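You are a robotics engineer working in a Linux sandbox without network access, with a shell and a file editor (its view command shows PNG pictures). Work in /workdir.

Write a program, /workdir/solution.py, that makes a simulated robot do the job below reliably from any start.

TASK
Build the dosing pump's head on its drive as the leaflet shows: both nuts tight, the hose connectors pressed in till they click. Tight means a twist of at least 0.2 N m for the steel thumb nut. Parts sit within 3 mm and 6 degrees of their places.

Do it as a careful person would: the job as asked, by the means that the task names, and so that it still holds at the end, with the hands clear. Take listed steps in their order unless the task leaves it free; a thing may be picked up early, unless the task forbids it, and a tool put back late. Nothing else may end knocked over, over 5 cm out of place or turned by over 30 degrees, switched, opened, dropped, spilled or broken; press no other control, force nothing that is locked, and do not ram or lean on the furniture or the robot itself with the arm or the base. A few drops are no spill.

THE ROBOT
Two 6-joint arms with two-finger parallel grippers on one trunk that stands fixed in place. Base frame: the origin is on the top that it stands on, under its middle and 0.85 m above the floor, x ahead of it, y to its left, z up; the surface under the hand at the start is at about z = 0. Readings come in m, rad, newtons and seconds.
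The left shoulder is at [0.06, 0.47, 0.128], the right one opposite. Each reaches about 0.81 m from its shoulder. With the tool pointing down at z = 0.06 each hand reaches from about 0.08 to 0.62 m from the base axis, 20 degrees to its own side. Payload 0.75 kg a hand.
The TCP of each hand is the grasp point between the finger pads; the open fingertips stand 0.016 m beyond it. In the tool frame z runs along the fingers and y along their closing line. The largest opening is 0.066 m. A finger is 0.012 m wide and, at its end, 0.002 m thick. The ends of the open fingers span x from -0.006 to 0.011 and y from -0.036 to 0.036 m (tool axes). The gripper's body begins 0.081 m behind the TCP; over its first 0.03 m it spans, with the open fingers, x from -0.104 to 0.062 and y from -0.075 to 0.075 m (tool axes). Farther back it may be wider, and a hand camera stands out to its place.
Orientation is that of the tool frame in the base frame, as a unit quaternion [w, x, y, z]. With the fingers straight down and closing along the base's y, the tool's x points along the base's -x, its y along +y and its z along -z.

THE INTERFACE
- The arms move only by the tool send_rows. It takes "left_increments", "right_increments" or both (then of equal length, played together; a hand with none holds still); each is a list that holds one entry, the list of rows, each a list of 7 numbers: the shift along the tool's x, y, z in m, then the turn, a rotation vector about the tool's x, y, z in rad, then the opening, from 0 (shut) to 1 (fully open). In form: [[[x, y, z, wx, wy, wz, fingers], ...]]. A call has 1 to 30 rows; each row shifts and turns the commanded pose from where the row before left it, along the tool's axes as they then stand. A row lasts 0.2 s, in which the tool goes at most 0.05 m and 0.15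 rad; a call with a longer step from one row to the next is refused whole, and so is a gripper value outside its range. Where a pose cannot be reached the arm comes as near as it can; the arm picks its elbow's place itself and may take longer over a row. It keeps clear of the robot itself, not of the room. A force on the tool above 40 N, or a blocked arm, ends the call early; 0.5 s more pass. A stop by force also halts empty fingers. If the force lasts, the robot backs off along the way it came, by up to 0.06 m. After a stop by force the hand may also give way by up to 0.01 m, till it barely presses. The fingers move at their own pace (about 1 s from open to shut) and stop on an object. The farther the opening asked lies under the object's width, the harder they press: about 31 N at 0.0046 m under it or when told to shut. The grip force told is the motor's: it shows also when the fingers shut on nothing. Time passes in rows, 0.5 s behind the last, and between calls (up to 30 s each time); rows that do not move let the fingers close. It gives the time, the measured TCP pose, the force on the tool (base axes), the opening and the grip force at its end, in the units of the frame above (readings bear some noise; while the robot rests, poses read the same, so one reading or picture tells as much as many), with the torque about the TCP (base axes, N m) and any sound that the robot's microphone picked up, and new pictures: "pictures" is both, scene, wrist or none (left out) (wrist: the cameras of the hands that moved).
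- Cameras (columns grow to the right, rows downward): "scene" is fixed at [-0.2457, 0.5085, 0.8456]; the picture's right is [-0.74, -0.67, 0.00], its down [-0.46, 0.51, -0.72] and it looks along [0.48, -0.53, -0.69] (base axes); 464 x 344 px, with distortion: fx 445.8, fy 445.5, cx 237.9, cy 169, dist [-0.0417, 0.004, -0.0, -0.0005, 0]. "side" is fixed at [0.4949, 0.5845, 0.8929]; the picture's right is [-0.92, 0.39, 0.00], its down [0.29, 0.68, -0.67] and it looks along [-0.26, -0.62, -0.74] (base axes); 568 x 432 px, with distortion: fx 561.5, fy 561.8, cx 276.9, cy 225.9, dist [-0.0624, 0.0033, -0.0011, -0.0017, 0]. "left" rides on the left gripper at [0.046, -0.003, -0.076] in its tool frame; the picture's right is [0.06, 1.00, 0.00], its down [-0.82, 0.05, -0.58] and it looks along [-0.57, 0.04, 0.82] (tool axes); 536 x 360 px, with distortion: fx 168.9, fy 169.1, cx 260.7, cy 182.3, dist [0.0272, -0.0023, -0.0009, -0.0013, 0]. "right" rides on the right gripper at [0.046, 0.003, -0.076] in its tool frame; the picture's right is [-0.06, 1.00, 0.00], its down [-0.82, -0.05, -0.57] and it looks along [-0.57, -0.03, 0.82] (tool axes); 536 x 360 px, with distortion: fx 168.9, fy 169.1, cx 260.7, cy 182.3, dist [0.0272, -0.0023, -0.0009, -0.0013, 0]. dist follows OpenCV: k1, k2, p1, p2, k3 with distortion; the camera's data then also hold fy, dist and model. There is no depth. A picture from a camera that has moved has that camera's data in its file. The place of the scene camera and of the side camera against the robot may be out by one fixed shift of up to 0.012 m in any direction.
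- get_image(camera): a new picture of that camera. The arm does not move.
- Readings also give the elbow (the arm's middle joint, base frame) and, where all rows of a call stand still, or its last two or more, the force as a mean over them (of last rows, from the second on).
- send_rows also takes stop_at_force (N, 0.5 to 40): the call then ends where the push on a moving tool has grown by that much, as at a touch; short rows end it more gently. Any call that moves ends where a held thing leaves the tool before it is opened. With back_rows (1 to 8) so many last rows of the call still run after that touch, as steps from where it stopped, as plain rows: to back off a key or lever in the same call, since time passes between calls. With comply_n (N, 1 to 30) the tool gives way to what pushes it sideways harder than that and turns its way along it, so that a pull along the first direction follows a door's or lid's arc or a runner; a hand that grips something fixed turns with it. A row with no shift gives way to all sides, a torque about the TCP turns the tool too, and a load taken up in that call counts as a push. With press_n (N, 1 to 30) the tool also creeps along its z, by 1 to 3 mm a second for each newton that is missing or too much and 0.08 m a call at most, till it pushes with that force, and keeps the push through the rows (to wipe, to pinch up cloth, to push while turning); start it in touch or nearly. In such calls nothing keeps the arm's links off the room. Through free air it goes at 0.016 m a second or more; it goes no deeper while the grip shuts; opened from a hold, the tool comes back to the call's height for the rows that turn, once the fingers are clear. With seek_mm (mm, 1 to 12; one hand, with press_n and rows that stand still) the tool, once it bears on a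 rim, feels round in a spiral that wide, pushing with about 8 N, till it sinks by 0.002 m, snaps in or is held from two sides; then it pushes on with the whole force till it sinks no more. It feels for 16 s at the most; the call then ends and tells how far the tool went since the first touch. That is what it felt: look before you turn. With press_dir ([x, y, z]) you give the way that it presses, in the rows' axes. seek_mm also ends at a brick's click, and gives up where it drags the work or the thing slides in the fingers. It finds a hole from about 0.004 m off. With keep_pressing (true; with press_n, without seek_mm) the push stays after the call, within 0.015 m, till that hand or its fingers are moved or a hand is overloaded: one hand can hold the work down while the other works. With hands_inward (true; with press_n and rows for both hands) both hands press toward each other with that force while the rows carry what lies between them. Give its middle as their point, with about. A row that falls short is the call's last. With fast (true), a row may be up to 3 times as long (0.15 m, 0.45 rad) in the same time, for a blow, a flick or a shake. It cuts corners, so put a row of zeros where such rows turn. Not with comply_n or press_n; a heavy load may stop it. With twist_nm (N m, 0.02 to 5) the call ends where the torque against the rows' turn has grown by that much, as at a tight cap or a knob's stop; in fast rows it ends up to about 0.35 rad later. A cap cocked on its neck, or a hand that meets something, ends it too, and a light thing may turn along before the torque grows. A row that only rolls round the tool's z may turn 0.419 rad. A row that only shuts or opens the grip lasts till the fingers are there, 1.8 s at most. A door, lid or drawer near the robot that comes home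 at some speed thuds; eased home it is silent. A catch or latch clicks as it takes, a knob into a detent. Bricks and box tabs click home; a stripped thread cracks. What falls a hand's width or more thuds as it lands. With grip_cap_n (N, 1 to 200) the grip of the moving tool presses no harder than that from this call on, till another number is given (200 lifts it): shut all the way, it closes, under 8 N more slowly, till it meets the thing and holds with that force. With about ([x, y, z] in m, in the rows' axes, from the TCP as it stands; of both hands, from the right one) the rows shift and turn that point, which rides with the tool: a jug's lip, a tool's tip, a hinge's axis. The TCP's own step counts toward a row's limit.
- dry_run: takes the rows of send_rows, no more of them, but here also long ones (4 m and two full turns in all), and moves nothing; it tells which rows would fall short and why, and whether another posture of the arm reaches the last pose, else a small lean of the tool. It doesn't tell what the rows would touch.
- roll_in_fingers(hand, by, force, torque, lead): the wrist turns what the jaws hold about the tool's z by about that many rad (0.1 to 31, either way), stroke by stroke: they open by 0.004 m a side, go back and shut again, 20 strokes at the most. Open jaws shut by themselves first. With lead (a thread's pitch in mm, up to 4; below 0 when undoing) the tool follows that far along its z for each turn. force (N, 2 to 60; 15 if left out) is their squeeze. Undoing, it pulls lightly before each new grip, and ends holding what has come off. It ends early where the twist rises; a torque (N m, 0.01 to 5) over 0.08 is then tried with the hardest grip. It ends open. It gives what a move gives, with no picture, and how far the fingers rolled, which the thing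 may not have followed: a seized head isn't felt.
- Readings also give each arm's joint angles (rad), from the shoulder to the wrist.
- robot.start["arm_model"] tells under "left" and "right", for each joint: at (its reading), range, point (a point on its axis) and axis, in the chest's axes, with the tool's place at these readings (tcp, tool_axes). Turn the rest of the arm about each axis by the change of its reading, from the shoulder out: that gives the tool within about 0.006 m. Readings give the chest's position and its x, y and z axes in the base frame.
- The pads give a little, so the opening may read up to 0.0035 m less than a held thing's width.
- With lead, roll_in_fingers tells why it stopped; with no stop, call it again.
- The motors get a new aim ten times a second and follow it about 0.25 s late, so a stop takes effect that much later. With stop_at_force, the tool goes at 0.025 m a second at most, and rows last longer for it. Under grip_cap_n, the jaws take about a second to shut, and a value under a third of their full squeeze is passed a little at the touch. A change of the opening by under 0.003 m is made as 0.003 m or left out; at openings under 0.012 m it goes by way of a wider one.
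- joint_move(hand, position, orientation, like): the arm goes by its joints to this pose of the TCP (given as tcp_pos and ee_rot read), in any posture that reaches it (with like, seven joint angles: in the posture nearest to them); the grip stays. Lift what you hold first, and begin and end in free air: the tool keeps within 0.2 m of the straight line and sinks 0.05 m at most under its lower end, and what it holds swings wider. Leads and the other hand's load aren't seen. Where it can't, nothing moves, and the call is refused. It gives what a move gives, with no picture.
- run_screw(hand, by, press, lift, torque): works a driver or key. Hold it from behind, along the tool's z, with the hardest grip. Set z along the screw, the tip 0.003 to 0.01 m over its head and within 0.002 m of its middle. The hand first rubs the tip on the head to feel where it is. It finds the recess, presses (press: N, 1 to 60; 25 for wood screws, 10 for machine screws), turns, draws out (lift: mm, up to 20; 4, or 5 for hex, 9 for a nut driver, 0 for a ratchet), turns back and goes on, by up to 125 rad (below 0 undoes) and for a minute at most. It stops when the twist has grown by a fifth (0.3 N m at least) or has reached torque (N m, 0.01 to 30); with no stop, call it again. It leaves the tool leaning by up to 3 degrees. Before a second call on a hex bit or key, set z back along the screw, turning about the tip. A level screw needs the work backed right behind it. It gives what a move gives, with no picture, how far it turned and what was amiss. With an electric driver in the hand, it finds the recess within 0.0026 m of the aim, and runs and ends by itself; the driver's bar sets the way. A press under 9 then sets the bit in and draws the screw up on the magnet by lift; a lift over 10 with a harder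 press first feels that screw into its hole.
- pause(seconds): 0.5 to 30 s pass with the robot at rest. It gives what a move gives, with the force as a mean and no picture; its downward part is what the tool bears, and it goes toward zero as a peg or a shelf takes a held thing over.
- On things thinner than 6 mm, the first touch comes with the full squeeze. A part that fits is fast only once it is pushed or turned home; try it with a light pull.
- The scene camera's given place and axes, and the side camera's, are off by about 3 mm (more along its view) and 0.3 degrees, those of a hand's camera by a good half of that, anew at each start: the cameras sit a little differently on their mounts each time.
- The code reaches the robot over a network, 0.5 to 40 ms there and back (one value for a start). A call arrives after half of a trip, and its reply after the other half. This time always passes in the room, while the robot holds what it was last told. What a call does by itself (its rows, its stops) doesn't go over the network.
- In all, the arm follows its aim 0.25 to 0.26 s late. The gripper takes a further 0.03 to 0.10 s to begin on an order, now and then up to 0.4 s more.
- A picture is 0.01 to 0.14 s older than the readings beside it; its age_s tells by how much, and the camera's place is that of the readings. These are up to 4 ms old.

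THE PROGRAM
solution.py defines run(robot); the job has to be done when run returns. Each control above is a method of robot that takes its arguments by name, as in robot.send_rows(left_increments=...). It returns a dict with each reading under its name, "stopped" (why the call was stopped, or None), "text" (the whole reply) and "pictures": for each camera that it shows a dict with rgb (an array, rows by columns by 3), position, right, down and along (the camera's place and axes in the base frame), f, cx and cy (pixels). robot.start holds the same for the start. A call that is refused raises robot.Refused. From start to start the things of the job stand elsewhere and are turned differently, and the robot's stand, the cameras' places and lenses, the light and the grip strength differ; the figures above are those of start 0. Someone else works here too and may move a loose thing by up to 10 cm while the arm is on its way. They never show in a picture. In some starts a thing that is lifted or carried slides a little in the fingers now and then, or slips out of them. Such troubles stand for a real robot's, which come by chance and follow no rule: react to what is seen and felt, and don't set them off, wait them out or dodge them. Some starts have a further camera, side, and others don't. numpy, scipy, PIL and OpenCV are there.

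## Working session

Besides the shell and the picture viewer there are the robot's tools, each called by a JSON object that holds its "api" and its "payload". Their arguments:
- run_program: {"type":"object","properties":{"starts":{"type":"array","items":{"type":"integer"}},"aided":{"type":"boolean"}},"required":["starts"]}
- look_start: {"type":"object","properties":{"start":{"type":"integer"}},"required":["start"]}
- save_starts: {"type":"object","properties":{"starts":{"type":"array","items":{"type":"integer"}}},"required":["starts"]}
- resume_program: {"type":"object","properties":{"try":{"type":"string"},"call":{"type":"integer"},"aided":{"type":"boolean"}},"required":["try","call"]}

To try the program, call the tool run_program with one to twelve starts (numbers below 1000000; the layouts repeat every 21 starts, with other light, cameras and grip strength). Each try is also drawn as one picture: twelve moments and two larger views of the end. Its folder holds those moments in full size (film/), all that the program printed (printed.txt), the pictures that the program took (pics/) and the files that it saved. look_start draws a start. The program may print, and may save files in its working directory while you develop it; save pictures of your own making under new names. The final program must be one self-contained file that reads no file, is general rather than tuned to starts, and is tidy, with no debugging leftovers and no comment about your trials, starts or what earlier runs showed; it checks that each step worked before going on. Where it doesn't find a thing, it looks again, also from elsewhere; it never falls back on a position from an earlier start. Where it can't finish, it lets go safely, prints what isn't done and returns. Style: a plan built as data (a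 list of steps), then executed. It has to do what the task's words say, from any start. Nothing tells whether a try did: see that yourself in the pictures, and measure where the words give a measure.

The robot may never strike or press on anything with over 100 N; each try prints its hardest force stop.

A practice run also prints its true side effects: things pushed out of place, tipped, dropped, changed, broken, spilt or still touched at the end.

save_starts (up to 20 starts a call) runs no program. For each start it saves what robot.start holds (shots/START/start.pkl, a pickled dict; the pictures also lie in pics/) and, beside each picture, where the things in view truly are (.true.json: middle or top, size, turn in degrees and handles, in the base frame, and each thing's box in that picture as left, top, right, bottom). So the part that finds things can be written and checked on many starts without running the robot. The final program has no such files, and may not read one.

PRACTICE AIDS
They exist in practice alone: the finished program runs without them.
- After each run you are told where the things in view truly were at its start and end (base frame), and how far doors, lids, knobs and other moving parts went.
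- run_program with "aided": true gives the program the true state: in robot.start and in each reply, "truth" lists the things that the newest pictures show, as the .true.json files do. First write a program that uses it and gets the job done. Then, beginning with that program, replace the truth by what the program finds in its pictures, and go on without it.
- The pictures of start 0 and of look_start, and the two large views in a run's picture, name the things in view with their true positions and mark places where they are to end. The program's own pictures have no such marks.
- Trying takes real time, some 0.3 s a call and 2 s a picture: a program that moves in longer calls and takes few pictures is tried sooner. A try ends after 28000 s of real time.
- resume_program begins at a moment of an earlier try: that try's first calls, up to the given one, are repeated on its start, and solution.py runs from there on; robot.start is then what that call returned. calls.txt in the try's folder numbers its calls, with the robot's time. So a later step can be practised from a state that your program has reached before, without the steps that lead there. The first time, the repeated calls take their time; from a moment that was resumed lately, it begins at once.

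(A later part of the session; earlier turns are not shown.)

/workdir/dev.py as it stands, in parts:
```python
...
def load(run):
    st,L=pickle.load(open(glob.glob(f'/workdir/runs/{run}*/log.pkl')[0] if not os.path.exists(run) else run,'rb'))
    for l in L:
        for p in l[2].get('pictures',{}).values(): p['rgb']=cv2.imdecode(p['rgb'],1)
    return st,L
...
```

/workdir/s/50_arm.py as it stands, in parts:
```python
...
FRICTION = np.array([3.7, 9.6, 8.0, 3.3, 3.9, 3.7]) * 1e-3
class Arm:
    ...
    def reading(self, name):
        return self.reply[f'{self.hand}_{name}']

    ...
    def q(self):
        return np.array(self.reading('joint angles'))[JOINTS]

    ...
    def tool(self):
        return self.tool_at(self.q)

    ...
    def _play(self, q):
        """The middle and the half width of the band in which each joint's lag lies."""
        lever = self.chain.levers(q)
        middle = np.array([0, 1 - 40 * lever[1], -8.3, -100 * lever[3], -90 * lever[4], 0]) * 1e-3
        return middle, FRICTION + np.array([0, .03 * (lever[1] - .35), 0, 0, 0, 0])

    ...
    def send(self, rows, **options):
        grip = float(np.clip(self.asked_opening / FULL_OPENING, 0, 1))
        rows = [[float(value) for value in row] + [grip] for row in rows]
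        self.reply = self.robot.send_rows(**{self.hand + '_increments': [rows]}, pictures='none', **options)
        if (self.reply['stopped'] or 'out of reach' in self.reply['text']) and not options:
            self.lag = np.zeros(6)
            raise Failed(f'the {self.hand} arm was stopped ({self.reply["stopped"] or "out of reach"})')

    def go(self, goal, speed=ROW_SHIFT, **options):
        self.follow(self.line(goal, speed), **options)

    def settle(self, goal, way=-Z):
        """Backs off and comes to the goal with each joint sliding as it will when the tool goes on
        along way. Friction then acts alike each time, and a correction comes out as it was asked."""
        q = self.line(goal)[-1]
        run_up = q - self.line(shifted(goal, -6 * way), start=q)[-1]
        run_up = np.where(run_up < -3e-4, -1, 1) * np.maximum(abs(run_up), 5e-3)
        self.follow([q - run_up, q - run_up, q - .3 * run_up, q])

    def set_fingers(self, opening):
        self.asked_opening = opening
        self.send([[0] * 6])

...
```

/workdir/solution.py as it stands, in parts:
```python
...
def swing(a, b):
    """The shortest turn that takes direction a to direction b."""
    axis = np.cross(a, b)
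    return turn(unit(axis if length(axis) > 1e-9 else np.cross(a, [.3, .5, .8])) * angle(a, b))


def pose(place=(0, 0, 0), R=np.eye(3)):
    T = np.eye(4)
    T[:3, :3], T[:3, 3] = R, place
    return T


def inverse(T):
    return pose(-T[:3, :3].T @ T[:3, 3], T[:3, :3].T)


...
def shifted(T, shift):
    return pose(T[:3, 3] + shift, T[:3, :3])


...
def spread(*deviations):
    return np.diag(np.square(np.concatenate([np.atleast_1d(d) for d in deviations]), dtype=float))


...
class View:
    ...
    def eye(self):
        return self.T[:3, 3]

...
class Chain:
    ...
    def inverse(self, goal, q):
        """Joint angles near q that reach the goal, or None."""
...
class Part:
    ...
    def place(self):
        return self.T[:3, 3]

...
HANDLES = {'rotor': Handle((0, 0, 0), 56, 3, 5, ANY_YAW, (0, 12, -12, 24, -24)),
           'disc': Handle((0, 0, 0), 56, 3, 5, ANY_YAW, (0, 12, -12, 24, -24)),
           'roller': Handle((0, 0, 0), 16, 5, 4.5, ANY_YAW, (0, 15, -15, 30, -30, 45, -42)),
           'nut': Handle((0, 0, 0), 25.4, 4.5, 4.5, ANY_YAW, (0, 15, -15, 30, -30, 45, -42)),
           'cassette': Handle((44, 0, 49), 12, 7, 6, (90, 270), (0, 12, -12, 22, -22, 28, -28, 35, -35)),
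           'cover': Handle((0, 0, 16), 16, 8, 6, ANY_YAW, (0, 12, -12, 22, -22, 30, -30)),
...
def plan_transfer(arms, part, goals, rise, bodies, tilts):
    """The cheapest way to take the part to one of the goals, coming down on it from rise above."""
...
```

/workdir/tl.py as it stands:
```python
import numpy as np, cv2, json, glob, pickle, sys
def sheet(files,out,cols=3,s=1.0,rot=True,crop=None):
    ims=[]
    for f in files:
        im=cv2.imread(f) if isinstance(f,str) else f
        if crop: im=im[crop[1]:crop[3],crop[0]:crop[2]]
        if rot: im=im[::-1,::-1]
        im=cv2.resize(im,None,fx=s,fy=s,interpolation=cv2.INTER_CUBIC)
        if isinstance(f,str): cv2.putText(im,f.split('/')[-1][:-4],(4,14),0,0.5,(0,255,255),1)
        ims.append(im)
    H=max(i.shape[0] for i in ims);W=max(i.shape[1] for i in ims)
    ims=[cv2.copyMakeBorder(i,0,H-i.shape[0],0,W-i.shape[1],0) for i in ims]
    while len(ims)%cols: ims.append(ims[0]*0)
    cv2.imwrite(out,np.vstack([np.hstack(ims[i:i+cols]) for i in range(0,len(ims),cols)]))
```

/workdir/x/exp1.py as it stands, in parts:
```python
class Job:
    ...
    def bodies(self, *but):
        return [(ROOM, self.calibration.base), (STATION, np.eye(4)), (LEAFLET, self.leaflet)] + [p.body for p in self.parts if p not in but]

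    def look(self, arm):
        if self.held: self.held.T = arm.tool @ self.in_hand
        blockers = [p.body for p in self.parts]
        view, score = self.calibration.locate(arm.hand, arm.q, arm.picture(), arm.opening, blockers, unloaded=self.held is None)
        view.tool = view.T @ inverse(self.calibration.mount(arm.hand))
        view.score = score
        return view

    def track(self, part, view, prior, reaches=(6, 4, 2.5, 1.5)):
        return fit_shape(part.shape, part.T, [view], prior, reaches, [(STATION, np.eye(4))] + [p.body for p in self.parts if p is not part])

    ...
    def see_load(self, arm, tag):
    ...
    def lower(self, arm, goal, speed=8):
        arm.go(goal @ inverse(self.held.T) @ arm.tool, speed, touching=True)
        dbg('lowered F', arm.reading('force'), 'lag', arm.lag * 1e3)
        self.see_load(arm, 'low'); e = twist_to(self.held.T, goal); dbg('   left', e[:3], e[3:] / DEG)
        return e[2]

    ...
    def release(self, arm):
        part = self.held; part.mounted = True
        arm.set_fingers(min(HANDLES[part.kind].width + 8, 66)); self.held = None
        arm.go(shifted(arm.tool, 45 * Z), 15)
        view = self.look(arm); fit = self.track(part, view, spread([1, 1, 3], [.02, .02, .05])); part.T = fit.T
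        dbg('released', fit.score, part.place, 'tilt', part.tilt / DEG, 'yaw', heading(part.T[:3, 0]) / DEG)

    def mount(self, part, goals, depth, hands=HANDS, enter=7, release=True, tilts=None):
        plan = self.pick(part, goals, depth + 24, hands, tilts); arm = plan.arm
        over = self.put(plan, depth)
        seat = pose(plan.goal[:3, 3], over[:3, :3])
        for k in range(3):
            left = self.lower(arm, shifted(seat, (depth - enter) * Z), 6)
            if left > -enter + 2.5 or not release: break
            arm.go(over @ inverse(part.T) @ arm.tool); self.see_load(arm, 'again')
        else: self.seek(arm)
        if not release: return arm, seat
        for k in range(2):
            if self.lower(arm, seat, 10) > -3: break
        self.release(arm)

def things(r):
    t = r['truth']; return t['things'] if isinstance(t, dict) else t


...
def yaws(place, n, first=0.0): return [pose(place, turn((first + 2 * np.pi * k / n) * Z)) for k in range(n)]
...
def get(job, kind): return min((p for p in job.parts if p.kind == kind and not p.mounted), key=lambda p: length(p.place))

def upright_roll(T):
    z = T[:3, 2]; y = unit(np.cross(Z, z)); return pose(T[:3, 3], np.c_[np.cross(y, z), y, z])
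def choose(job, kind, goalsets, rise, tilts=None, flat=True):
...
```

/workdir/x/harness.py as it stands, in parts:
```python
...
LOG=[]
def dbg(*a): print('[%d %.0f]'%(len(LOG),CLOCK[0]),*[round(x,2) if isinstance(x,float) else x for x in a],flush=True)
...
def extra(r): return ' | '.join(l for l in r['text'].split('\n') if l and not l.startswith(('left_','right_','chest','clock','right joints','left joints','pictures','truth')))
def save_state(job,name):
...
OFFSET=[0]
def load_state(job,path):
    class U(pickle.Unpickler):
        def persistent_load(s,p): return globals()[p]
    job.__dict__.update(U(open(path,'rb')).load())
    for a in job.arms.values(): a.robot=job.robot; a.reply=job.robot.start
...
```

```bash
cd /workdir
python - <<'E'
s=open('/workdir/s/50_arm.py').read()
a=s.index("    def settle("); b=s.index("    def set_fingers(")
open('/workdir/s/50_arm.py','w').write(s[:a]+s[b:])
s=open('/workdir/x/exp1.py').read()
a=s.index("        for k in range(3):\n            left = self.lower"); b=s.index("        if not release: return arm, seat")
s=s[:a]+'''        for k in range(6):
            left = self.lower(arm, shifted(seat, (depth - enter) * Z), 4)
            if left > -enter + 2.5 or not release: break
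            arm.go(over @ inverse(part.T) @ arm.tool); self.see_load(arm, 'again')
'''+s[b:]
open('/workdir/x/exp1.py','w').write(s)
E
cat > x/m1.py <<'E'
def main(robot):
    job = Job.__new__(Job); job.robot = robot; OFFSET[0] = 172
    load_state(job, '/workdir/runs/011_start4/state_cassette.pkl')
    job.mount(get(job, 'cover'), yaws((0, 0, 109), 2), 17); save_state(job, 'cover')
    goals = yaws((0, -49, 121), 24); nut, _ = choose(job, 'nut', [goals], 37, (0,))
    arm, seat = job.mount(nut, goals, 13, ['right'], enter=5, release=False, tilts=(0,)); save_state(job, 'nut')
    for k in range(5):
        arm.reply = robot.roll_in_fingers(hand='right', by=20, lead=1.0, torque=0.3); dbg('roll', extra(arm.reply), arm.tool[:3, 3], arm.opening)
        job.held = None; view = job.look(arm); fit = job.track(nut, view, spread([1, 1, 4], [.02] * 3)); nut.T = fit.T; dbg('nut', fit.score, nut.place, 'tool', view.tool[:3, 3], [t for t in things(LOG[-1][2]) if 'nut' in t['name']][:1])
        if nut.place[2] < 121.7: break
    save_state(job, 'turned'); nut.mounted = True
    arm.lag = arm._play(arm.q)[0]; arm.asked_opening = 36; arm.go(shifted(arm.tool, 40 * Z), 15)
    con = min((p for p in job.parts if p.kind == 'connector'), key=lambda p: p.place[1])
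    arm, seat = job.mount(con, yaws((-52, -46, 117), 24), 10, ['right'], enter=6, release=False); save_state(job, 'plug')
    for n in (8, 16, 25):
        arm.send([[0] * 6] * 8, press_n=n, press_dir=list(map(float, -arm.tool[2, :3]))); dbg('press', n, extra(arm.reply), arm.reading('force')); job.see_load(arm, 'pressed')
    job.release(arm)
E
cat s/[0-9]*.py x/harness.py x/exp1.py x/m1.py > solution.py
```

```text
(no output)
```

{"api": "resume_program", "payload": {"try": "011_start4", "call": 172, "aided": true}}

```text
start 4: the program ran to its end; ended at 227 s after 35 calls; force stops 0; side effects: none; picture: runs/014_start4/film.png
truly, at the start (base frame, m): pump drive middle [0.325, -0.09, 0.067], turned -90.0 degrees; pump rotor middle [0.408, -0.218, 0.025], turned 14.0 degrees; pump roller middle [0.352, -0.312, 0.017], turned -118.0 degrees; pump roller middle [0.465, -0.059, 0.009], turned 25.0 degrees; pump roller middle [0.32, -0.199, 0.017], turned -160.0 degrees; pump roller middle [0.317, -0.379, 0.017], turned -136.0 degrees; rotor disc middle [0.412, -0.318, 0.013], turned 85.0 degrees; tube cassette middle [0.393, 0.135, 0.038], turned -62.0 degrees; pump cover middle [0.187, 0.14, 0.021], turned 60.0 degrees; steel thumb nut middle [0.165, -0.189, 0.008], turned 145.0 degrees; hose connector middle [0.274, -0.366, 0.015], turned -4.0 degrees; steel thumb nut middle [0.177, -0.031, 0.011], turned 126.0 degrees; hose connector middle [0.271, -0.322, 0.015], turned 25.0 degrees; water bottle cap middle [0.52, 0.49, 0.164], turned -85.0 degrees; small beaker middle [0.39, 0.495, 0.034], turned -120.0 degrees; lab beaker middle [0.38, 0.39, 0.048], turned -70.0 degrees
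truly, at the end (base frame, m): pump drive middle [0.325, -0.09, 0.067], turned -90.0 degrees; pump rotor middle [0.33, -0.09, 0.088], turned 0.0 degrees; pump roller middle [0.33, -0.07, 0.089], turned -119.0 degrees; pump roller middle [0.33, -0.111, 0.089], turned 59.0 degrees; pump roller middle [0.309, -0.09, 0.089], turned 136.0 degrees; pump roller middle [0.35, -0.09, 0.089], turned -134.0 degrees; rotor disc middle [0.33, -0.09, 0.102], turned 91.0 degrees; tube cassette middle [0.322, -0.09, 0.1], turned -90.0 degrees; pump cover middle [0.33, -0.089, 0.122], turned 90.0 degrees; steel thumb nut middle [0.165, -0.189, 0.008], turned 145.0 degrees; hose connector middle [0.274, -0.366, 0.015], turned -4.0 degrees; steel thumb nut middle [0.177, -0.03, 0.011], turned 127.0 degrees; hose connector middle [0.271, -0.322, 0.015], turned 25.0 degrees; pump kit board middle [0.31, -0.09, 0.01], turned -90.0 degrees; tube stopper middle [0.221, 0.457, 0.107], turned -93.0 degrees; lab beaker middle [0.38, 0.39, 0.048], turned -70.0 degrees
.49
[16 215]    err [-4.53  1.18  2.46] [-0.57 -1.37  0.24]
[18 216] over st 0.88 fit 0.57 65 slip [ 0.56  0.24 -0.11] [-0.7   1.38  0.19] vis-read [-0.2   0.09  0.36] at [ -3.21   1.04 127.36] tilt 1.7
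[18 216]    err [ 3.21 -1.04  2.64] [-0.86 -1.46  0.67]
[20 217] over st 0.86 fit 0.6 67 slip [ 0.37 -0.03  0.2 ] [-0.1   0.88  0.43] vis-read [-0.    0.01  0.9 ] at [ -1.46   0.32 130.33] tilt 0.88
[20 217]    err [ 1.46 -0.32 -0.33] [-0.2  -0.86  0.49]
[22 218] over st 0.87 fit 0.64 67 slip [ 0.46 -0.14  0.16] [0.04 1.25 0.95] vis-read [-0.12  0.17  0.73] at [ -0.48  -0.13 130.88] tilt 1.35
[22 218]    err [ 0.48  0.13 -0.88] [ 0.18 -1.34  0.9 ]
[23 220] lowered F [7.8, 6.8, 6.5] lag [  2.84 -25.69  19.33  -4.27 -14.85   3.14]
[24 220] low st 0.85 fit 0.68 68 slip [ 0.02 -0.   -0.03] [0.09 0.04 0.07] vis-read [0.54 0.15 0.63] at [  1.27   2.15 127.61] tilt 0.84
[24 220]    left [-1.27 -2.15 -8.61] [-0.7   0.45 -0.55]
[26 221] again st 0.87 fit 0.71 68 slip [0.02 0.   0.08] [-0.06  0.22 -0.  ] vis-read [0.23 0.24 0.97] at [  0.6    1.11 131.53] tilt 0.28
[27 222] lowered F [2.5, 2.3, 3.2] lag [ 2.56 -3.62  2.95 -2.18 -3.1  -3.63]
[28 222] low st 0.84 fit 0.68 59 slip [-0.04  0.05 -0.12] [-0.16 -0.49  0.07] vis-read [-0.24  0.03  0.29] at [ -0.51   0.79 119.87] tilt 0.64
[28 222]    left [ 0.51 -0.79 -0.87] [-0.17  0.61 -0.01]
[29 224] lowered F [-0.3, -2.5, 6.7] lag [ -6.14  -6.22  14.01   5.42 -15.48  -9.64]
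[30 224] low st 0.84 fit 0.64 57 slip [ 0.17 -0.03 -0.16] [-0.15  0.08 -0.03] vis-read [ 0.11 -0.04  0.61] at [ -0.18   1.1  113.04] tilt 0.12
[30 224]    left [ 0.18 -1.1  -4.04] [-0.11  0.01  0.14]
[31 225] lowered F [-2.3, -2.0, 4.0] lag [-3.73 -6.85  7.73 -3.09 -7.88 -2.8 ]
[32 225] low st 0.87 fit 0.7 55 slip [0.51 0.11 0.11] [-0.16  2.13  0.24] vis-read [ 0.19 -0.07  0.89] at [ -0.17   1.1  110.74] tilt 2.22
[32 225]    left [ 0.17 -1.1  -1.74] [-0.69 -2.11  0.19]
[35 227] released 0.74 [  0.44   0.62 112.59] tilt 1.62 yaw 180.0
[35 227] == state cover call 207
Traceback (most recent call last):
  File "solution.py", line 1045, in run
    try: main(r)
         ~~~~^^^
  File "solution.py", line 1228, in main
    goals = yaws((0, -49, 121), 24); nut, _ = choose(job, 'nut', [goals], 37, (0,))
                                              ~~~~~~^^^^^^^^^^^^^^^^^^^^^^^^^^^^^^^
  File "solution.py", line 1223, in choose
    return best[1], best[2]
           ~~~~^^^
TypeError: 'NoneType' object is not subscriptable
real 87 in calls 83 pictures 16 16
```

```bash
cd /workdir; python - <<'E'
s=open('/workdir/x/m1.py').read()
s=s.replace("OFFSET[0] = 172","OFFSET[0] = 207").replace("011_start4/state_cassette","014_start4/state_cover")
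s=s.replace("    job.mount(get(job, 'cover'), yaws((0, 0, 109), 2), 17); save_state(job, 'cover')\n","    for p in job.parts:\n        if p.kind == 'cover': p.T = pose((0, 0, 109))\n")
open('/workdir/x/m1.py','w').write(s)
E
cat > t2.py <<'E'
from dev import *
exec(open('x/harness.py').read()); exec(open('x/exp1.py').read())
st,L=load('014_start4')
class R: start=st
job=Job.__new__(Job); job.robot=R; load_state(job,'runs/014_start4/state_cover.pkl')
for p in job.parts:
    if p.kind=='cover': p.T=pose((0,0,109))
for kind,goals,rise,tilts in (('nut',yaws((0,-49,121),24),37,(0,)),('connector',yaws((-52,-46,117),24),34,None)):
    for part in [p for p in job.parts if p.kind==kind]:
      if kind=='connector': part.T=upright_roll(part.T)
      plan=plan_transfer(list(job.arms.values()),part,goals,rise,job.bodies(part),tilts or HANDLES[kind].tilts)
      print(kind,part.place.round(),plan and '%s %.1f'%(plan.arm.hand,plan.cost))
E
python t2.py; cat s/[0-9]*.py x/harness.py x/exp1.py x/m1.py > solution.py
```

```text
nut [-165.  -99.    8.] right 4.1
nut [-153.   59.   11.] None
connector [ -56. -276.   15.] right 7.9
connector [ -59. -232.   15.] right 7.8
```

{"api": "resume_program", "payload": {"try": "014_start4", "call": 207, "aided": true}}

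```text
start 4: the program ran to its end; ended at 578 s after 28 calls; force stops 0; side effects: none; picture: runs/015_start4/film.png
truly, at the start (base frame, m): pump drive middle [0.325, -0.09, 0.067], turned -90.0 degrees; pump rotor middle [0.408, -0.218, 0.025], turned 14.0 degrees; pump roller middle [0.352, -0.312, 0.017], turned -118.0 degrees; pump roller middle [0.465, -0.059, 0.009], turned 25.0 degrees; pump roller middle [0.32, -0.199, 0.017], turned -160.0 degrees; pump roller middle [0.317, -0.379, 0.017], turned -136.0 degrees; rotor disc middle [0.412, -0.318, 0.013], turned 85.0 degrees; tube cassette middle [0.393, 0.135, 0.038], turned -62.0 degrees; pump cover middle [0.187, 0.14, 0.021], turned 60.0 degrees; steel thumb nut middle [0.165, -0.189, 0.008], turned 145.0 degrees; hose connector middle [0.274, -0.366, 0.015], turned -4.0 degrees; steel thumb nut middle [0.177, -0.031, 0.011], turned 126.0 degrees; hose connector middle [0.271, -0.322, 0.015], turned 25.0 degrees; water bottle cap middle [0.52, 0.49, 0.164], turned -85.0 degrees; small beaker middle [0.39, 0.495, 0.034], turned -120.0 degrees; lab beaker middle [0.38, 0.39, 0.048], turned -70.0 degrees
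truly, at the end (base frame, m): pump drive middle [0.325, -0.09, 0.067], turned -90.0 degrees; pump rotor middle [0.33, -0.09, 0.088], turned 1.0 degrees; pump roller middle [0.35, -0.09, 0.089], turned -134.0 degrees; rotor disc middle [0.331, -0.09, 0.102], turned 91.0 degrees; tube cassette middle [0.323, -0.09, 0.1], turned -90.0 degrees; pump cover middle [0.33, -0.089, 0.122], turned 90.0 degrees; steel thumb nut middle [0.33, -0.139, 0.125], turned -143.0 degrees; hose connector middle [0.275, -0.365, 0.015], turned -4.0 degrees; steel thumb nut middle [0.176, -0.03, 0.011], turned 128.0 degrees; hose connector middle [0.271, -0.322, 0.015], turned 25.0 degrees; pump kit board middle [0.31, -0.09, 0.01], turned -90.0 degrees; tube stopper middle [0.221, 0.457, 0.107], turned -93.0 degrees; lab beaker middle [0.38, 0.39, 0.048], turned -70.0 degrees; tube stopper middle [0.222, 0.481, 0.107], turned -90.0 degrees; blank tube middle [0.222, 0.377, 0.055], turned -90.0 degrees; glass test tube middle [0.247, 0.428, 0.055], turned -90.0 degrees
7]
[17 242] == state nut call 224
[18 292] roll fingers rolled: 3.822 | strokes: 6 | stopped: the arm has no room for the strokes [  1.22 -48.06 142.57] 25.6
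[19 292] nut 0.58 [  0.98 -48.7  128.99] tool [  1.29 -48.   143.  ] [{'name': 'steel thumb nut', 'centre': [0.33, -0.139, 0.128], 'size': [0.026, 0.026, 0.016], 'yaw': -65.0, 'tilt': 0, 'foot_top_z': [0.12, 0.136]}]
[20 362] roll fingers rolled: 2.635 | strokes: 3 [  0.95 -48.69 141.21] 65.5
[21 362] nut 0.67 [  0.55 -48.42 128.36] tool [  1.   -48.74 141.5 ] [{'name': 'steel thumb nut', 'centre': [0.33, -0.139, 0.128], 'size': [0.026, 0.026, 0.016], 'yaw': 157.0, 'tilt': 0, 'foot_top_z': [0.12, 0.136]}]
[22 426] roll fingers rolled: 3.142 | strokes: 2 | stopped: the grip shut on nothing [ -0.53 -49.69 131.54] 25.6
[23 426] nut 0.68 [  0.38 -48.19 127.7 ] tool [ -0.24 -49.81 131.59] [{'name': 'steel thumb nut', 'centre': [0.33, -0.139, 0.128], 'size': [0.026, 0.026, 0.016], 'yaw': -14.0, 'tilt': 0, 'foot_top_z': [0.12, 0.136]}]
[24 501] roll fingers rolled: 8.57 | strokes: 6 [ -2.96 -45.53 135.93] 65.9
[25 501] nut 0.61 [  1.19 -48.35 126.59] tool [ -2.99 -45.69 135.71] [{'name': 'steel thumb nut', 'centre': [0.331, -0.139, 0.126], 'size': [0.026, 0.026, 0.016], 'yaw': -143.0, 'tilt': 0, 'foot_top_z': [0.118, 0.134]}]
[26 577] roll fingers rolled: 6.283 | strokes: 3 | stopped: the grip shut on nothing [ 10.11 -53.45 131.58] 43.6
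[27 577] nut 0.73 [  1.37 -48.35 125.37] tool [  9.92 -53.5  131.27] [{'name': 'steel thumb nut', 'centre': [0.331, -0.138, 0.125], 'size': [0.026, 0.026, 0.016], 'yaw': -144.0, 'tilt': 0, 'foot_top_z': [0.117, 0.133]}]
[27 577] == state turned call 234
Traceback (most recent call last):
  File "solution.py", line 1045, in run
    try: main(r)
         ~~~~^^^
  File "solution.py", line 1236, in main
    arm.lag = arm._play(arm.q)[0]; arm.asked_opening = 36; arm.go(shifted(arm.tool, 40 * Z), 15)
                                                           ~~~~~~^^^^^^^^^^^^^^^^^^^^^^^^^^^^^^^
  File "solution.py", line 793, in go
    self.follow(self.line(goal, speed), **options)
    ~~~~~~~~~~~^^^^^^^^^^^^^^^^^^^^^^^^^^^^^^^^^^^
  File "solution.py", line 767, in follow
    self.send(rows[first:first + 30])
    ~~~~~~~~~^^^^^^^^^^^^^^^^^^^^^^^^
  File "solution.py", line 790, in send
    raise Failed(f'the {self.hand} arm was stopped ({self.reply["stopped"] or "out of reach"})')
<run_path>.Failed: the right arm was stopped (out of reach)
real 1426 in calls 1425 pictures 13 19
```

```bash
cd /workdir; head -24 runs/015_start4/printed.txt | cut -c1-210; python - <<'E'
from dev import *
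st,L=load('015_start4')
for l in L:
    if l[0]=='roll_in_fingers': print(l[2]['right_joint angles'], l[2]['right_force'], l[2]['right_wrist_torque'], round(l[3]), [x for x in l[2]['text'].split('\n') if 'allow' in x])
print(L[-1][2]['text'][-400:])
E
```

```text
[0 0] plan nut right cost 4.08 q [1.2  0.05 2.26 0.04 0.82 1.31] [0.87 0.25 1.55 0.03 1.33 0.9 ] 0.3
[2 231] hover 0.56 fit 0.9 53 [-0.13  3.32  0.04] [-0.06 -0.35 -0.  ]
[4 232] down 0.0 fit 0.76 54 err [-0.75 -1.14 -1.39] [-0.41 -0.11  0.34] vis-read [ 0. -0. -0.]
[6 233] down 0.0 fit 0.72 55 err [ 0.36  0.17 -0.09] [-0.21  0.03 -0.04] vis-read [ 0. -0. -0.]
[7 234] grip 24.8 33.3
[9 236] lifted st 0.55 fit 0.82 35 slip [-0.18 -0.03  0.08] [-0.2  -1.94 -0.02] vis-read [-0.26 -0.01 -0.06] at [-164.91  -96.19   37.08] tilt 2.55
[11 238] over st 0.71 fit 0.76 36 slip [-0.09  0.    0.1 ] [-0.24 -0.66 -0.03] vis-read [0.24 0.07 0.42] at [ -0.28 -47.86 139.12] tilt 0.89
[11 238]    err [ 0.28 -1.14 -1.12] [-0.47  0.76  0.  ]
[13 240] over st 0.71 fit 0.75 36 slip [ 0.01 -0.03 -0.07] [ 0.04 -0.37  0.01] vis-read [-0.2   0.32  0.37] at [  0.44 -50.54 138.29] tilt 0.27
[13 240]    err [-0.44  1.54 -0.29] [ 0.08  0.26 -0.  ]
[15 240] over st 0.7 fit 0.68 36 slip [ 0.03 -0.01  0.04] [-0.03  0.1  -0.  ] vis-read [-0.19 -0.04 -0.03] at [  0.17 -48.56 138.18] tilt 0.21
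[15 240]    err [-0.17 -0.44 -0.18] [0.05 0.2  0.  ]
[16 242] lowered F [1.0, 1.4, 3.2] lag [ 3.34 -6.01  2.24 -1.78 -2.77 -0.2 ]
[17 242] low st 0.68 fit 0.72 36 slip [0.03 0.06 0.16] [-0.07  0.17 -0.01] vis-read [-0.4   0.23  0.44] at [  1.75 -49.13 129.3 ] tilt 0.58
[17 242]    left [-1.75  0.13 -0.3 ] [-0.45 -0.37  0.27]
[17 242] == state nut call 224
[18 292] roll fingers rolled: 3.822 | strokes: 6 | stopped: the arm has no room for the strokes [  1.22 -48.06 142.57] 25.6
[19 292] nut 0.58 [  0.98 -48.7  128.99] tool [  1.29 -48.   143.  ] [{'name': 'steel thumb nut', 'centre': [0.33, -0.139, 0.128], 'size': [0.026, 0.026, 0.016], 'yaw': -65.0, 'tilt': 0, 'foot_top_z': [0.12, 0.
[20 362] roll fingers rolled: 2.635 | strokes: 3 [  0.95 -48.69 141.21] 65.5
[21 362] nut 0.67 [  0.55 -48.42 128.36] tool [  1.   -48.74 141.5 ] [{'name': 'steel thumb nut', 'centre': [0.33, -0.139, 0.128], 'size': [0.026, 0.026, 0.016], 'yaw': 157.0, 'tilt': 0, 'foot_top_z': [0.12, 0.
[22 426] roll fingers rolled: 3.142 | strokes: 2 | stopped: the grip shut on nothing [ -0.53 -49.69 131.54] 25.6
[23 426] nut 0.68 [  0.38 -48.19 127.7 ] tool [ -0.24 -49.81 131.59] [{'name': 'steel thumb nut', 'centre': [0.33, -0.139, 0.128], 'size': [0.026, 0.026, 0.016], 'yaw': -14.0, 'tilt': 0, 'foot_top_z': [0.12, 0.
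[24 501] roll fingers rolled: 8.57 | strokes: 6 [ -2.96 -45.53 135.93] 65.9
[25 501] nut 0.61 [  1.19 -48.35 126.59] tool [ -2.99 -45.69 135.71] [{'name': 'steel thumb nut', 'centre': [0.331, -0.139, 0.126], 'size': [0.026, 0.026, 0.016], 'yaw': -143.0, 'tilt': 0, 'foot_top_z': [0.118,
[0.857, 0.279, 0.0, 1.482, 0.07, 1.417, 2.662] [-5.3, -6.2, 0.1] [0.26, -0.19, -0.04] 211 []
[0.846, 0.278, 0.0, 1.489, 0.093, 1.412, 2.559] [-1.2, -1.0, -1.5] [-0.14, 0.0, 0.03] 267 []
[0.845, 0.283, 0.0, 1.515, 0.098, 1.388, 0.422] [2.3, 1.5, 8.0] [-0.27, 0.28, -0.06] 245 []
[0.85, 0.284, 0.0, 1.499, 0.11, 1.4, 2.585] [-2.8, -1.3, 2.1] [-0.11, 0.2, 0.04] 376 []
[0.819, 0.297, 0.0, 1.494, 0.101, 1.395, 3.079] [0.2, -3.9, 3.1] [-0.17, -0.4, -0.18] 276 []
0.833, 0.293, 0.0, 1.452, 0.113, 1.456, 3.06]
right_elbow: [0.1571, -0.364, 0.3981]
right hand out of reach, approached as far as the arm can: row 2 (row 2: joint 6 at its end (1 is at the shoulder); short by 0.008 m and 0.017 rad)
right joints allow a turn about the tool's z of: [0.0, -6.109]
chest position: [-0.0001, 0.0001, 0.1281]
chest axes: [[1.0, 0.0, 0.0], [0.0, 1.0, 0.0], [0.0, 0.0, 1.0]]
```

View /workdir/runs/015_start4/film.png

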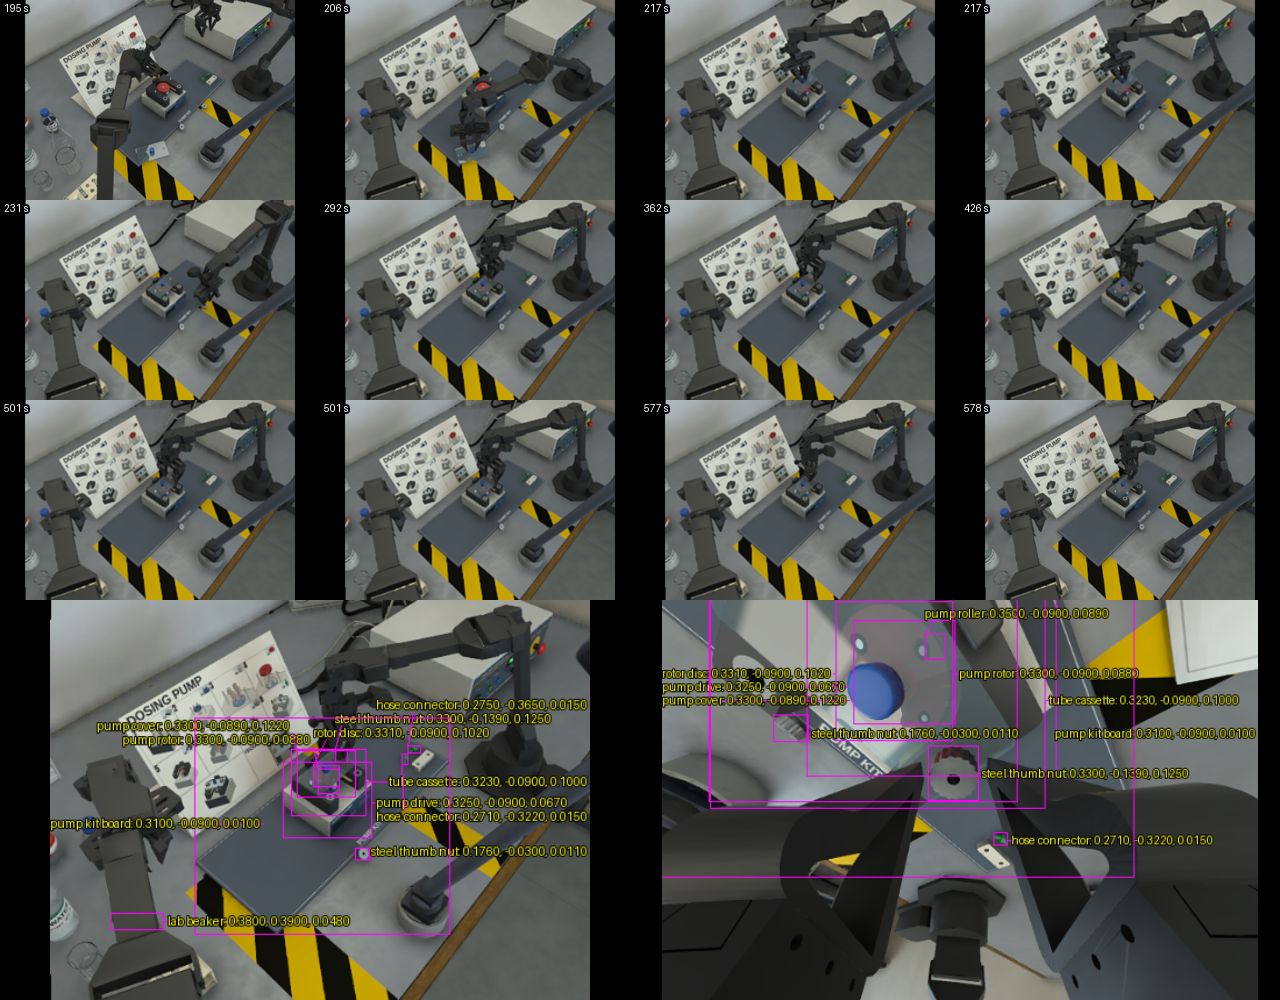

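```bash
cd /workdir
python - <<'E'
s=open('/workdir/s/50_arm.py').read()
s=s.replace('''    def set_fingers(''','''    def roll(self, to, step, first=(), **options):
        """Rolls the wrist alone to the reading to, after the rows in first; tells whether it got there."""
        count = max(int(np.ceil(abs(to - self.q[5]) / step)), 1)
        start, way = self.q, np.sign(to - self.q[5])
        amount = to + way * FRICTION[5] - start[5] - self.lag[5]
        self.send(list(first) + [[0, 0, 0, 0, 0, amount / count]] * count, **options)
        self.lag += start - self.q + amount * np.eye(6)[5]
        if self.reply['stopped']:
            self.lag = np.zeros(6)
        return not self.reply['stopped']

    def set_fingers(''')
open('/workdir/s/50_arm.py','w').write(s)
E
cat > x/m1.py <<'E'
def main(robot):
    job = Job.__new__(Job); job.robot = robot; OFFSET[0] = 224
    load_state(job, '/workdir/runs/015_start4/state_nut.pkl')
    arm, nut = job.arms['right'], job.held; job.held = None
    def tell(tag, look=True):
        r = arm.reply; dbg(tag, extra(r), 'q6', arm.q[5], 'T', r['right_wrist_torque'], 'F', r['right_force'], 'grip', arm.opening, arm.reading('grasp_force'), 'tool', arm.tool[:3, 3], 'lag', arm.lag * 1e3)
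        if look:
            view = job.look(arm); fit = job.track(nut, view, spread([.5, .5, 2], [.005] * 3), (4, 2.5, 1.5)); nut.T = pose(fit.T[:3, 3])
            dbg('    nut', view.score, fit.score, nut.place, [(t['centre'][2], t['yaw']) for t in things(LOG[-1][2]) if 'nut' in t['name'] and t['centre'][2] > .1])
    def regrip(**options):
        arm.asked_opening = 34; arm.roll(-2.85, .41, [[0] * 6])
        T = arm.tool; arm.go(pose((0, -49, nut.place[2] + 13), swing(T[:3, 2], -Z) @ T[:3, :3]))
        arm.asked_opening = 0; arm.send([[0] * 6], **options); tell('shut', False)
    for k in range(11):
        free = arm.roll(2.85, .4, twist_nm=.12, grip_cap_n=12); tell('stroke')
        if not free and nut.place[2] < 123: break
        regrip(grip_cap_n=12)
    save_state(job, 'down')
    regrip(grip_cap_n=200)
    for t in (.2, .35, .5):
        arm.roll(arm.q[5] + .9, .03, twist_nm=t); tell('tighten %s' % t)
    save_state(job, 'turned'); nut.mounted = True
    arm.set_fingers(36); arm.go(shifted(arm.tool, 40 * Z), 15)
    con = min((p for p in job.parts if p.kind == 'connector'), key=lambda p: p.place[1])
    arm, seat = job.mount(con, yaws((-52, -46, 117), 24), 10, ['right'], enter=6, release=False); save_state(job, 'plug')
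    for n in (8, 16, 25):
        arm.send([[0] * 6] * 8, press_n=n, press_dir=list(map(float, -arm.tool[2, :3]))); dbg('press', n, extra(arm.reply), arm.reading('force')); job.see_load(arm, 'pressed')
    job.release(arm)
E
cat s/[0-9]*.py x/harness.py x/exp1.py x/m1.py > solution.py
```

```text
(no output)
```

{"api": "resume_program", "payload": {"try": "015_start4", "call": 224, "aided": true}}

```text
start 4: the program ran to its end; ended at 366 s after 61 calls; force stops 0; side effects: none; picture: runs/016_start4/film.png
truly, at the start (base frame, m): pump drive middle [0.325, -0.09, 0.067], turned -90.0 degrees; pump rotor middle [0.408, -0.218, 0.025], turned 14.0 degrees; pump roller middle [0.352, -0.312, 0.017], turned -118.0 degrees; pump roller middle [0.465, -0.059, 0.009], turned 25.0 degrees; pump roller middle [0.32, -0.199, 0.017], turned -160.0 degrees; pump roller middle [0.317, -0.379, 0.017], turned -136.0 degrees; rotor disc middle [0.412, -0.318, 0.013], turned 85.0 degrees; tube cassette middle [0.393, 0.135, 0.038], turned -62.0 degrees; pump cover middle [0.187, 0.14, 0.021], turned 60.0 degrees; steel thumb nut middle [0.165, -0.189, 0.008], turned 145.0 degrees; hose connector middle [0.274, -0.366, 0.015], turned -4.0 degrees; steel thumb nut middle [0.177, -0.031, 0.011], turned 126.0 degrees; hose connector middle [0.271, -0.322, 0.015], turned 25.0 degrees; water bottle cap middle [0.52, 0.49, 0.164], turned -85.0 degrees; small beaker middle [0.39, 0.495, 0.034], turned -120.0 degrees; lab beaker middle [0.38, 0.39, 0.048], turned -70.0 degrees
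truly, at the end (base frame, m): pump drive middle [0.36, -0.094, 0.067], turned -89.0 degrees; pump rotor middle [0.365, -0.094, 0.088], turned 1.0 degrees; pump roller middle [0.366, -0.115, 0.089], turned 59.0 degrees; rotor disc middle [0.365, -0.094, 0.102], turned 90.0 degrees; tube cassette middle [0.358, -0.095, 0.1], turned -89.0 degrees; pump cover middle [0.365, -0.094, 0.122], turned 91.0 degrees; steel thumb nut middle [0.366, -0.143, 0.123], turned 107.0 degrees; hose connector middle [0.274, -0.365, 0.015], turned -4.0 degrees; steel thumb nut middle [0.176, -0.03, 0.011], turned 128.0 degrees; hose connector middle [0.271, -0.322, 0.015], turned 25.0 degrees; pump kit board middle [0.31, -0.09, 0.01], turned -90.0 degrees; tube stopper middle [0.221, 0.457, 0.107], turned -93.0 degrees; lab beaker middle [0.38, 0.39, 0.048], turned -70.0 degrees; tube stopper middle [0.222, 0.481, 0.107], turned -90.0 degrees; blank tube middle [0.222, 0.377, 0.055], turned -90.0 degrees; glass test tube middle [0.247, 0.428, 0.055], turned -90.0 degrees
 125.05] [(0.123, 105.0)]
[45 335] shut  q6 -2.82 T [0.16, -0.07, -0.03] F [-1.0, -0.3, 2.0] grip 0.0 4.0 tool [ -0.94 -49.2  137.38] lag [-5.64 -2.45 -2.87 -3.11 -0.81 -0.55]
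[46 338] stroke  q6 2.85 T [-0.23, 0.11, 0.04] F [0.6, 0.3, 2.6] grip 0.0 3.6 tool [  0.19 -50.64 136.1 ] lag [-1.64 -5.45 -2.87 -3.11 -2.81  6.7 ]
[47 338]     nut 0.0 0.15 [  1.08 -48.57 125.36] [(0.123, 105.0)]
[50 345] shut  q6 -2.71 T [-0.31, -0.02, -0.1] F [4.0, -13.0, 3.3] grip 0.0 0.0 tool [ 27.21 -71.96 140.02] lag [ 31.16  -1.32 -14.88  16.66  -7.72  -0.35]
[51 349] stroke  q6 2.83 T [-0.13, 0.22, 0.0] F [1.1, 2.3, 1.4] grip 0.0 25.7 tool [ -1.26 -44.03 140.56] lag [-45.84  -1.32 -12.88 -18.34   0.28  20.7 ]
[52 349]     nut 0.0 0.06 [  1.07 -48.58 125.43] [(0.123, 107.0)]
[55 356] shut  q6 -2.88 T [0.15, -0.21, 0.0] F [3.6, 4.5, -1.8] grip 0.0 11.6 tool [-16.13 -38.39 141.73] lag [-15.54 -26.2   -0.74  -5.81   3.15   1.72]
[55 356] == state down call 279
[58 360] shut  q6 -2.9 T [-0.15, 0.22, -0.03] F [-3.5, -3.0, 0.4] grip 0.0 26.3 tool [ -4.02 -43.3  137.91] lag [ -7.14  -4.63 -16.14  -6.7   -3.16  -1.74]
[59 366] tighten 0.2  q6 -2.0 T [-0.1, 0.19, 0.02] F [-1.9, -2.6, 0.3] grip 0.0 26.0 tool [ -2.95 -42.66 138.23] lag [ -9.14  -6.63 -12.14   0.3   -3.16  -3.3 ]
[60 366]     nut 0.0 0.13 [  1.1  -48.67 125.16] [(0.123, 107.0)]
Traceback (most recent call last):
  File "solution.py", line 1056, in run
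    try: main(r)
         ~~~~^^^
  File "solution.py", line 1255, in main
    arm.roll(arm.q[5] + .9, .03, twist_nm=t); tell('tighten %s' % t)
    ~~~~~~~~^^^^^^^^^^^^^^^^^^^^^^^^^^^^^^^^
  File "solution.py", line 800, in roll
    self.send(list(first) + [[0, 0, 0, 0, 0, amount / count]] * count, **options)
    ~~~~~~~~~^^^^^^^^^^^^^^^^^^^^^^^^^^^^^^^^^^^^^^^^^^^^^^^^^^^^^^^^^^^^^^^^^^^^
  File "solution.py", line 787, in send
    self.reply = self.robot.send_rows(**{self.hand + '_increments': [rows]}, pictures='none', **options)
                 ~~~~~~~~~~~~~~~~~~~~^^^^^^^^^^^^^^^^^^^^^^^^^^^^^^^^^^^^^^^^^^^^^^^^^^^^^^^^^^^^^^^^^^^
  File "solution.py", line 1032, in call
    t=time.time(); r=getattr(s._r,name)(**k); CLOCK[0]=r.get('clock',CLOCK[0])
                     ~~~~~~~~~~~~~~~~~~^^^^^
Refused: the rows must be a list of 1 to 30 entries
real 453 in calls 452 pictures 12 15
```

```bash
cd /workdir; sed 's/right joints allow[^|]*|//' runs/016_start4/printed.txt | cut -c1-260 | head -90
```

```text
[1 243] stroke  q6 2.84 T [0.03, -0.11, 0.05] F [-3.0, -2.5, 2.6] grip 25.6 13.3 tool [  1.07 -48.8  141.91] lag [ 1.34 -6.01 -0.76 -3.78  0.23  8.7 ]
[2 243]     nut 0.7 0.29 [  1.73 -49.1  129.07] [(0.129, 38.0)]
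[5 250] shut  q6 -2.8 T [-0.27, 0.14, 0.0] F [7.2, 9.1, 0.8] grip 25.2 10.1 tool [  0.42 -48.89 140.4 ] lag [  4.07 -29.87   1.03  -4.    -5.     2.5 ]
[6 254] stroke  q6 2.84 T [-0.04, -0.05, 0.04] F [4.2, 4.5, -0.7] grip 25.2 9.6 tool [  0.55 -48.86 140.08] lag [  4.07 -27.87  -2.97  -4.     1.    12.7 ]
[7 254]     nut 0.74 0.32 [  1.64 -49.05 128.86] [(0.128, 77.0)]
[10 260] shut  q6 -2.86 T [0.1, -0.24, -0.01] F [-2.4, -2.2, 0.5] grip 24.8 10.0 tool [ -0.8  -49.46 141.99] lag [ -4.27 -14.09 -17.26   2.27   4.14  -2.84]
[11 265] stroke  q6 2.85 T [0.27, -0.07, -0.01] F [-2.5, -4.4, -0.9] grip 24.8 9.8 tool [  0.13 -49.9  142.74] lag [ -0.27 -15.09 -13.26  -1.73   0.14   5.7 ]
[12 265]     nut 0.74 0.34 [  1.56 -48.96 128.41] [(0.127, 113.0)]
[15 271] shut  q6 -2.84 T [-0.21, 0.09, 0.03] F [4.9, 6.7, 1.8] grip 24.8 9.7 tool [  0.67 -49.11 141.12] lag [  4.   -18.67  -0.98  -3.92  -2.85   4.95]
[16 275] stroke  q6 2.84 T [0.27, -0.07, 0.01] F [-2.5, -3.7, -2.8] grip 24.8 9.8 tool [  0.35 -49.02 140.1 ] lag [  4.   -19.67  -2.98  -5.92  -0.85  12.7 ]
[17 275]     nut 0.71 0.44 [  1.44 -48.83 127.68] [(0.126, 146.0)]
[20 281] shut  q6 -2.87 T [0.24, -0.11, -0.03] F [-5.0, -6.8, -0.2] grip 24.8 10.3 tool [  0.69 -49.05 141.45] lag [ -3.74  -3.7  -16.48   2.72   4.59  -2.14]
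[21 285] stroke  q6 2.85 T [0.26, -0.06, 0.02] F [-3.3, -4.0, -0.1] grip 24.8 9.6 tool [  0.63 -48.63 140.48] lag [ -3.74  -8.7  -12.48   0.72   0.59   3.7 ]
[22 285]     nut 0.74 0.39 [  1.43 -48.76 126.57] [(0.125, 177.0)]
[25 291] shut  q6 -2.83 T [-0.08, -0.04, 0.05] F [3.1, 3.3, 0.3] grip 25.2 9.6 tool [ -0.64 -49.6  139.39] lag [  1.82 -27.4   -0.91  -1.73  -4.22   4.08]
[26 294] stroke  q6 2.84 T [0.15, -0.22, 0.07] F [2.2, 1.8, -2.2] grip 24.8 9.8 tool [ -0.27 -49.15 139.4 ] lag [ -0.18 -27.4   -0.91   2.27  -1.22  15.7 ]
[27 294]     nut 0.79 0.47 [  1.2  -48.63 126.25] [(0.124, -155.0)]
[30 301] shut  q6 -2.86 T [0.09, -0.19, 0.03] F [-4.5, -5.9, 0.6] grip 24.8 9.3 tool [  1.86 -47.78 139.67] lag [ -5.61  -5.44 -13.96   4.03  -2.81  -2.59]
[31 304] stroke  q6 2.85 T [-0.11, 0.27, 0.02] F [-2.4, -5.1, 0.6] grip 24.8 9.7 tool [  0.87 -47.75 139.26] lag [ -7.61  -8.44 -10.96   4.03  -9.81   6.7 ]
[32 304]     nut 0.75 0.49 [  1.06 -48.5  125.15] [(0.123, -125.0)]
[35 310] shut  q6 -2.84 T [-0.13, -0.04, 0.06] F [3.5, 4.5, 0.1] grip 24.8 9.6 tool [ -0.3  -49.15 137.87] lag [ -3.83 -28.85   0.08  -3.14  -4.92   1.44]
[36 316] stroke stopped in row 15 (right hand): the held thing left the tool; the commanded pose is now the measured one q6 2.62 T [0.15, -0.13, -0.03] F [-1.5, -3.2, -0.9] grip 0.0 26.0 tool [  0.36 -45.1  140.08] lag [0. 0. 0. 0. 0. 0.]
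[37 316]     nut 0.53 0.22 [  1.08 -48.46 124.88] [(0.123, 99.0)]
[40 324] shut  q6 -2.87 T [0.18, -0.05, -0.03] F [-4.5, -4.9, -2.2] grip 0.0 12.1 tool [  0.93 -46.61 145.87] lag [ -5.04  -1.21 -14.55   3.49   4.13  -1.99]
[41 327] stroke  q6 2.86 T [-0.12, 0.22, -0.02] F [0.6, 1.2, 2.2] grip 0.0 12.5 tool [  2.02 -45.4  145.06] lag [ -5.04  -5.21 -11.55   3.49   8.13  -1.3 ]
[42 327]     nut 0.0 0.38 [  1.08 -48.5  125.05] [(0.123, 105.0)]
[45 335] shut  q6 -2.82 T [0.16, -0.07, -0.03] F [-1.0, -0.3, 2.0] grip 0.0 4.0 tool [ -0.94 -49.2  137.38] lag [-5.64 -2.45 -2.87 -3.11 -0.81 -0.55]
[46 338] stroke  q6 2.85 T [-0.23, 0.11, 0.04] F [0.6, 0.3, 2.6] grip 0.0 3.6 tool [  0.19 -50.64 136.1 ] lag [-1.64 -5.45 -2.87 -3.11 -2.81  6.7 ]
[47 338]     nut 0.0 0.15 [  1.08 -48.57 125.36] [(0.123, 105.0)]
[50 345] shut  q6 -2.71 T [-0.31, -0.02, -0.1] F [4.0, -13.0, 3.3] grip 0.0 0.0 tool [ 27.21 -71.96 140.02] lag [ 31.16  -1.32 -14.88  16.66  -7.72  -0.35]
[51 349] stroke  q6 2.83 T [-0.13, 0.22, 0.0] F [1.1, 2.3, 1.4] grip 0.0 25.7 tool [ -1.26 -44.03 140.56] lag [-45.84  -1.32 -12.88 -18.34   0.28  20.7 ]
[52 349]     nut 0.0 0.06 [  1.07 -48.58 125.43] [(0.123, 107.0)]
[55 356] shut  q6 -2.88 T [0.15, -0.21, 0.0] F [3.6, 4.5, -1.8] grip 0.0 11.6 tool [-16.13 -38.39 141.73] lag [-15.54 -26.2   -0.74  -5.81   3.15   1.72]
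[55 356] == state down call 279
[58 360] shut  q6 -2.9 T [-0.15, 0.22, -0.03] F [-3.5, -3.0, 0.4] grip 0.0 26.3 tool [ -4.02 -43.3  137.91] lag [ -7.14  -4.63 -16.14  -6.7   -3.16  -1.74]
[59 366] tighten 0.2  q6 -2.0 T [-0.1, 0.19, 0.02] F [-1.9, -2.6, 0.3] grip 0.0 26.0 tool [ -2.95 -42.66 138.23] lag [ -9.14  -6.63 -12.14   0.3   -3.16  -3.3 ]
[60 366]     nut 0.0 0.13 [  1.1  -48.67 125.16] [(0.123, 107.0)]
Traceback (most recent call last):
  File "solution.py", line 1056, in run
    try: main(r)
         ~~~~^^^
  File "solution.py", line 1255, in main
    arm.roll(arm.q[5] + .9, .03, twist_nm=t); tell('tighten %s' % t)
    ~~~~~~~~^^^^^^^^^^^^^^^^^^^^^^^^^^^^^^^^
  File "solution.py", line 800, in roll
    self.send(list(first) + [[0, 0, 0, 0, 0, amount / count]] * count, **options)
    ~~~~~~~~~^^^^^^^^^^^^^^^^^^^^^^^^^^^^^^^^^^^^^^^^^^^^^^^^^^^^^^^^^^^^^^^^^^^^
  File "solution.py", line 787, in send
    self.reply = self.robot.send_rows(**{self.hand + '_increments': [rows]}, pictures='none', **options)
                 ~~~~~~~~~~~~~~~~~~~~^^^^^^^^^^^^^^^^^^^^^^^^^^^^^^^^^^^^^^^^^^^^^^^^^^^^^^^^^^^^^^^^^^^
  File "solution.py", line 1032, in call
    t=time.time(); r=getattr(s._r,name)(**k); CLOCK[0]=r.get('clock',CLOCK[0])
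                     ~~~~~~~~~~~~~~~~~~^^^^^
Refused: the rows must be a list of 1 to 30 entries
real 453 in calls 452 pictures 12 15
```

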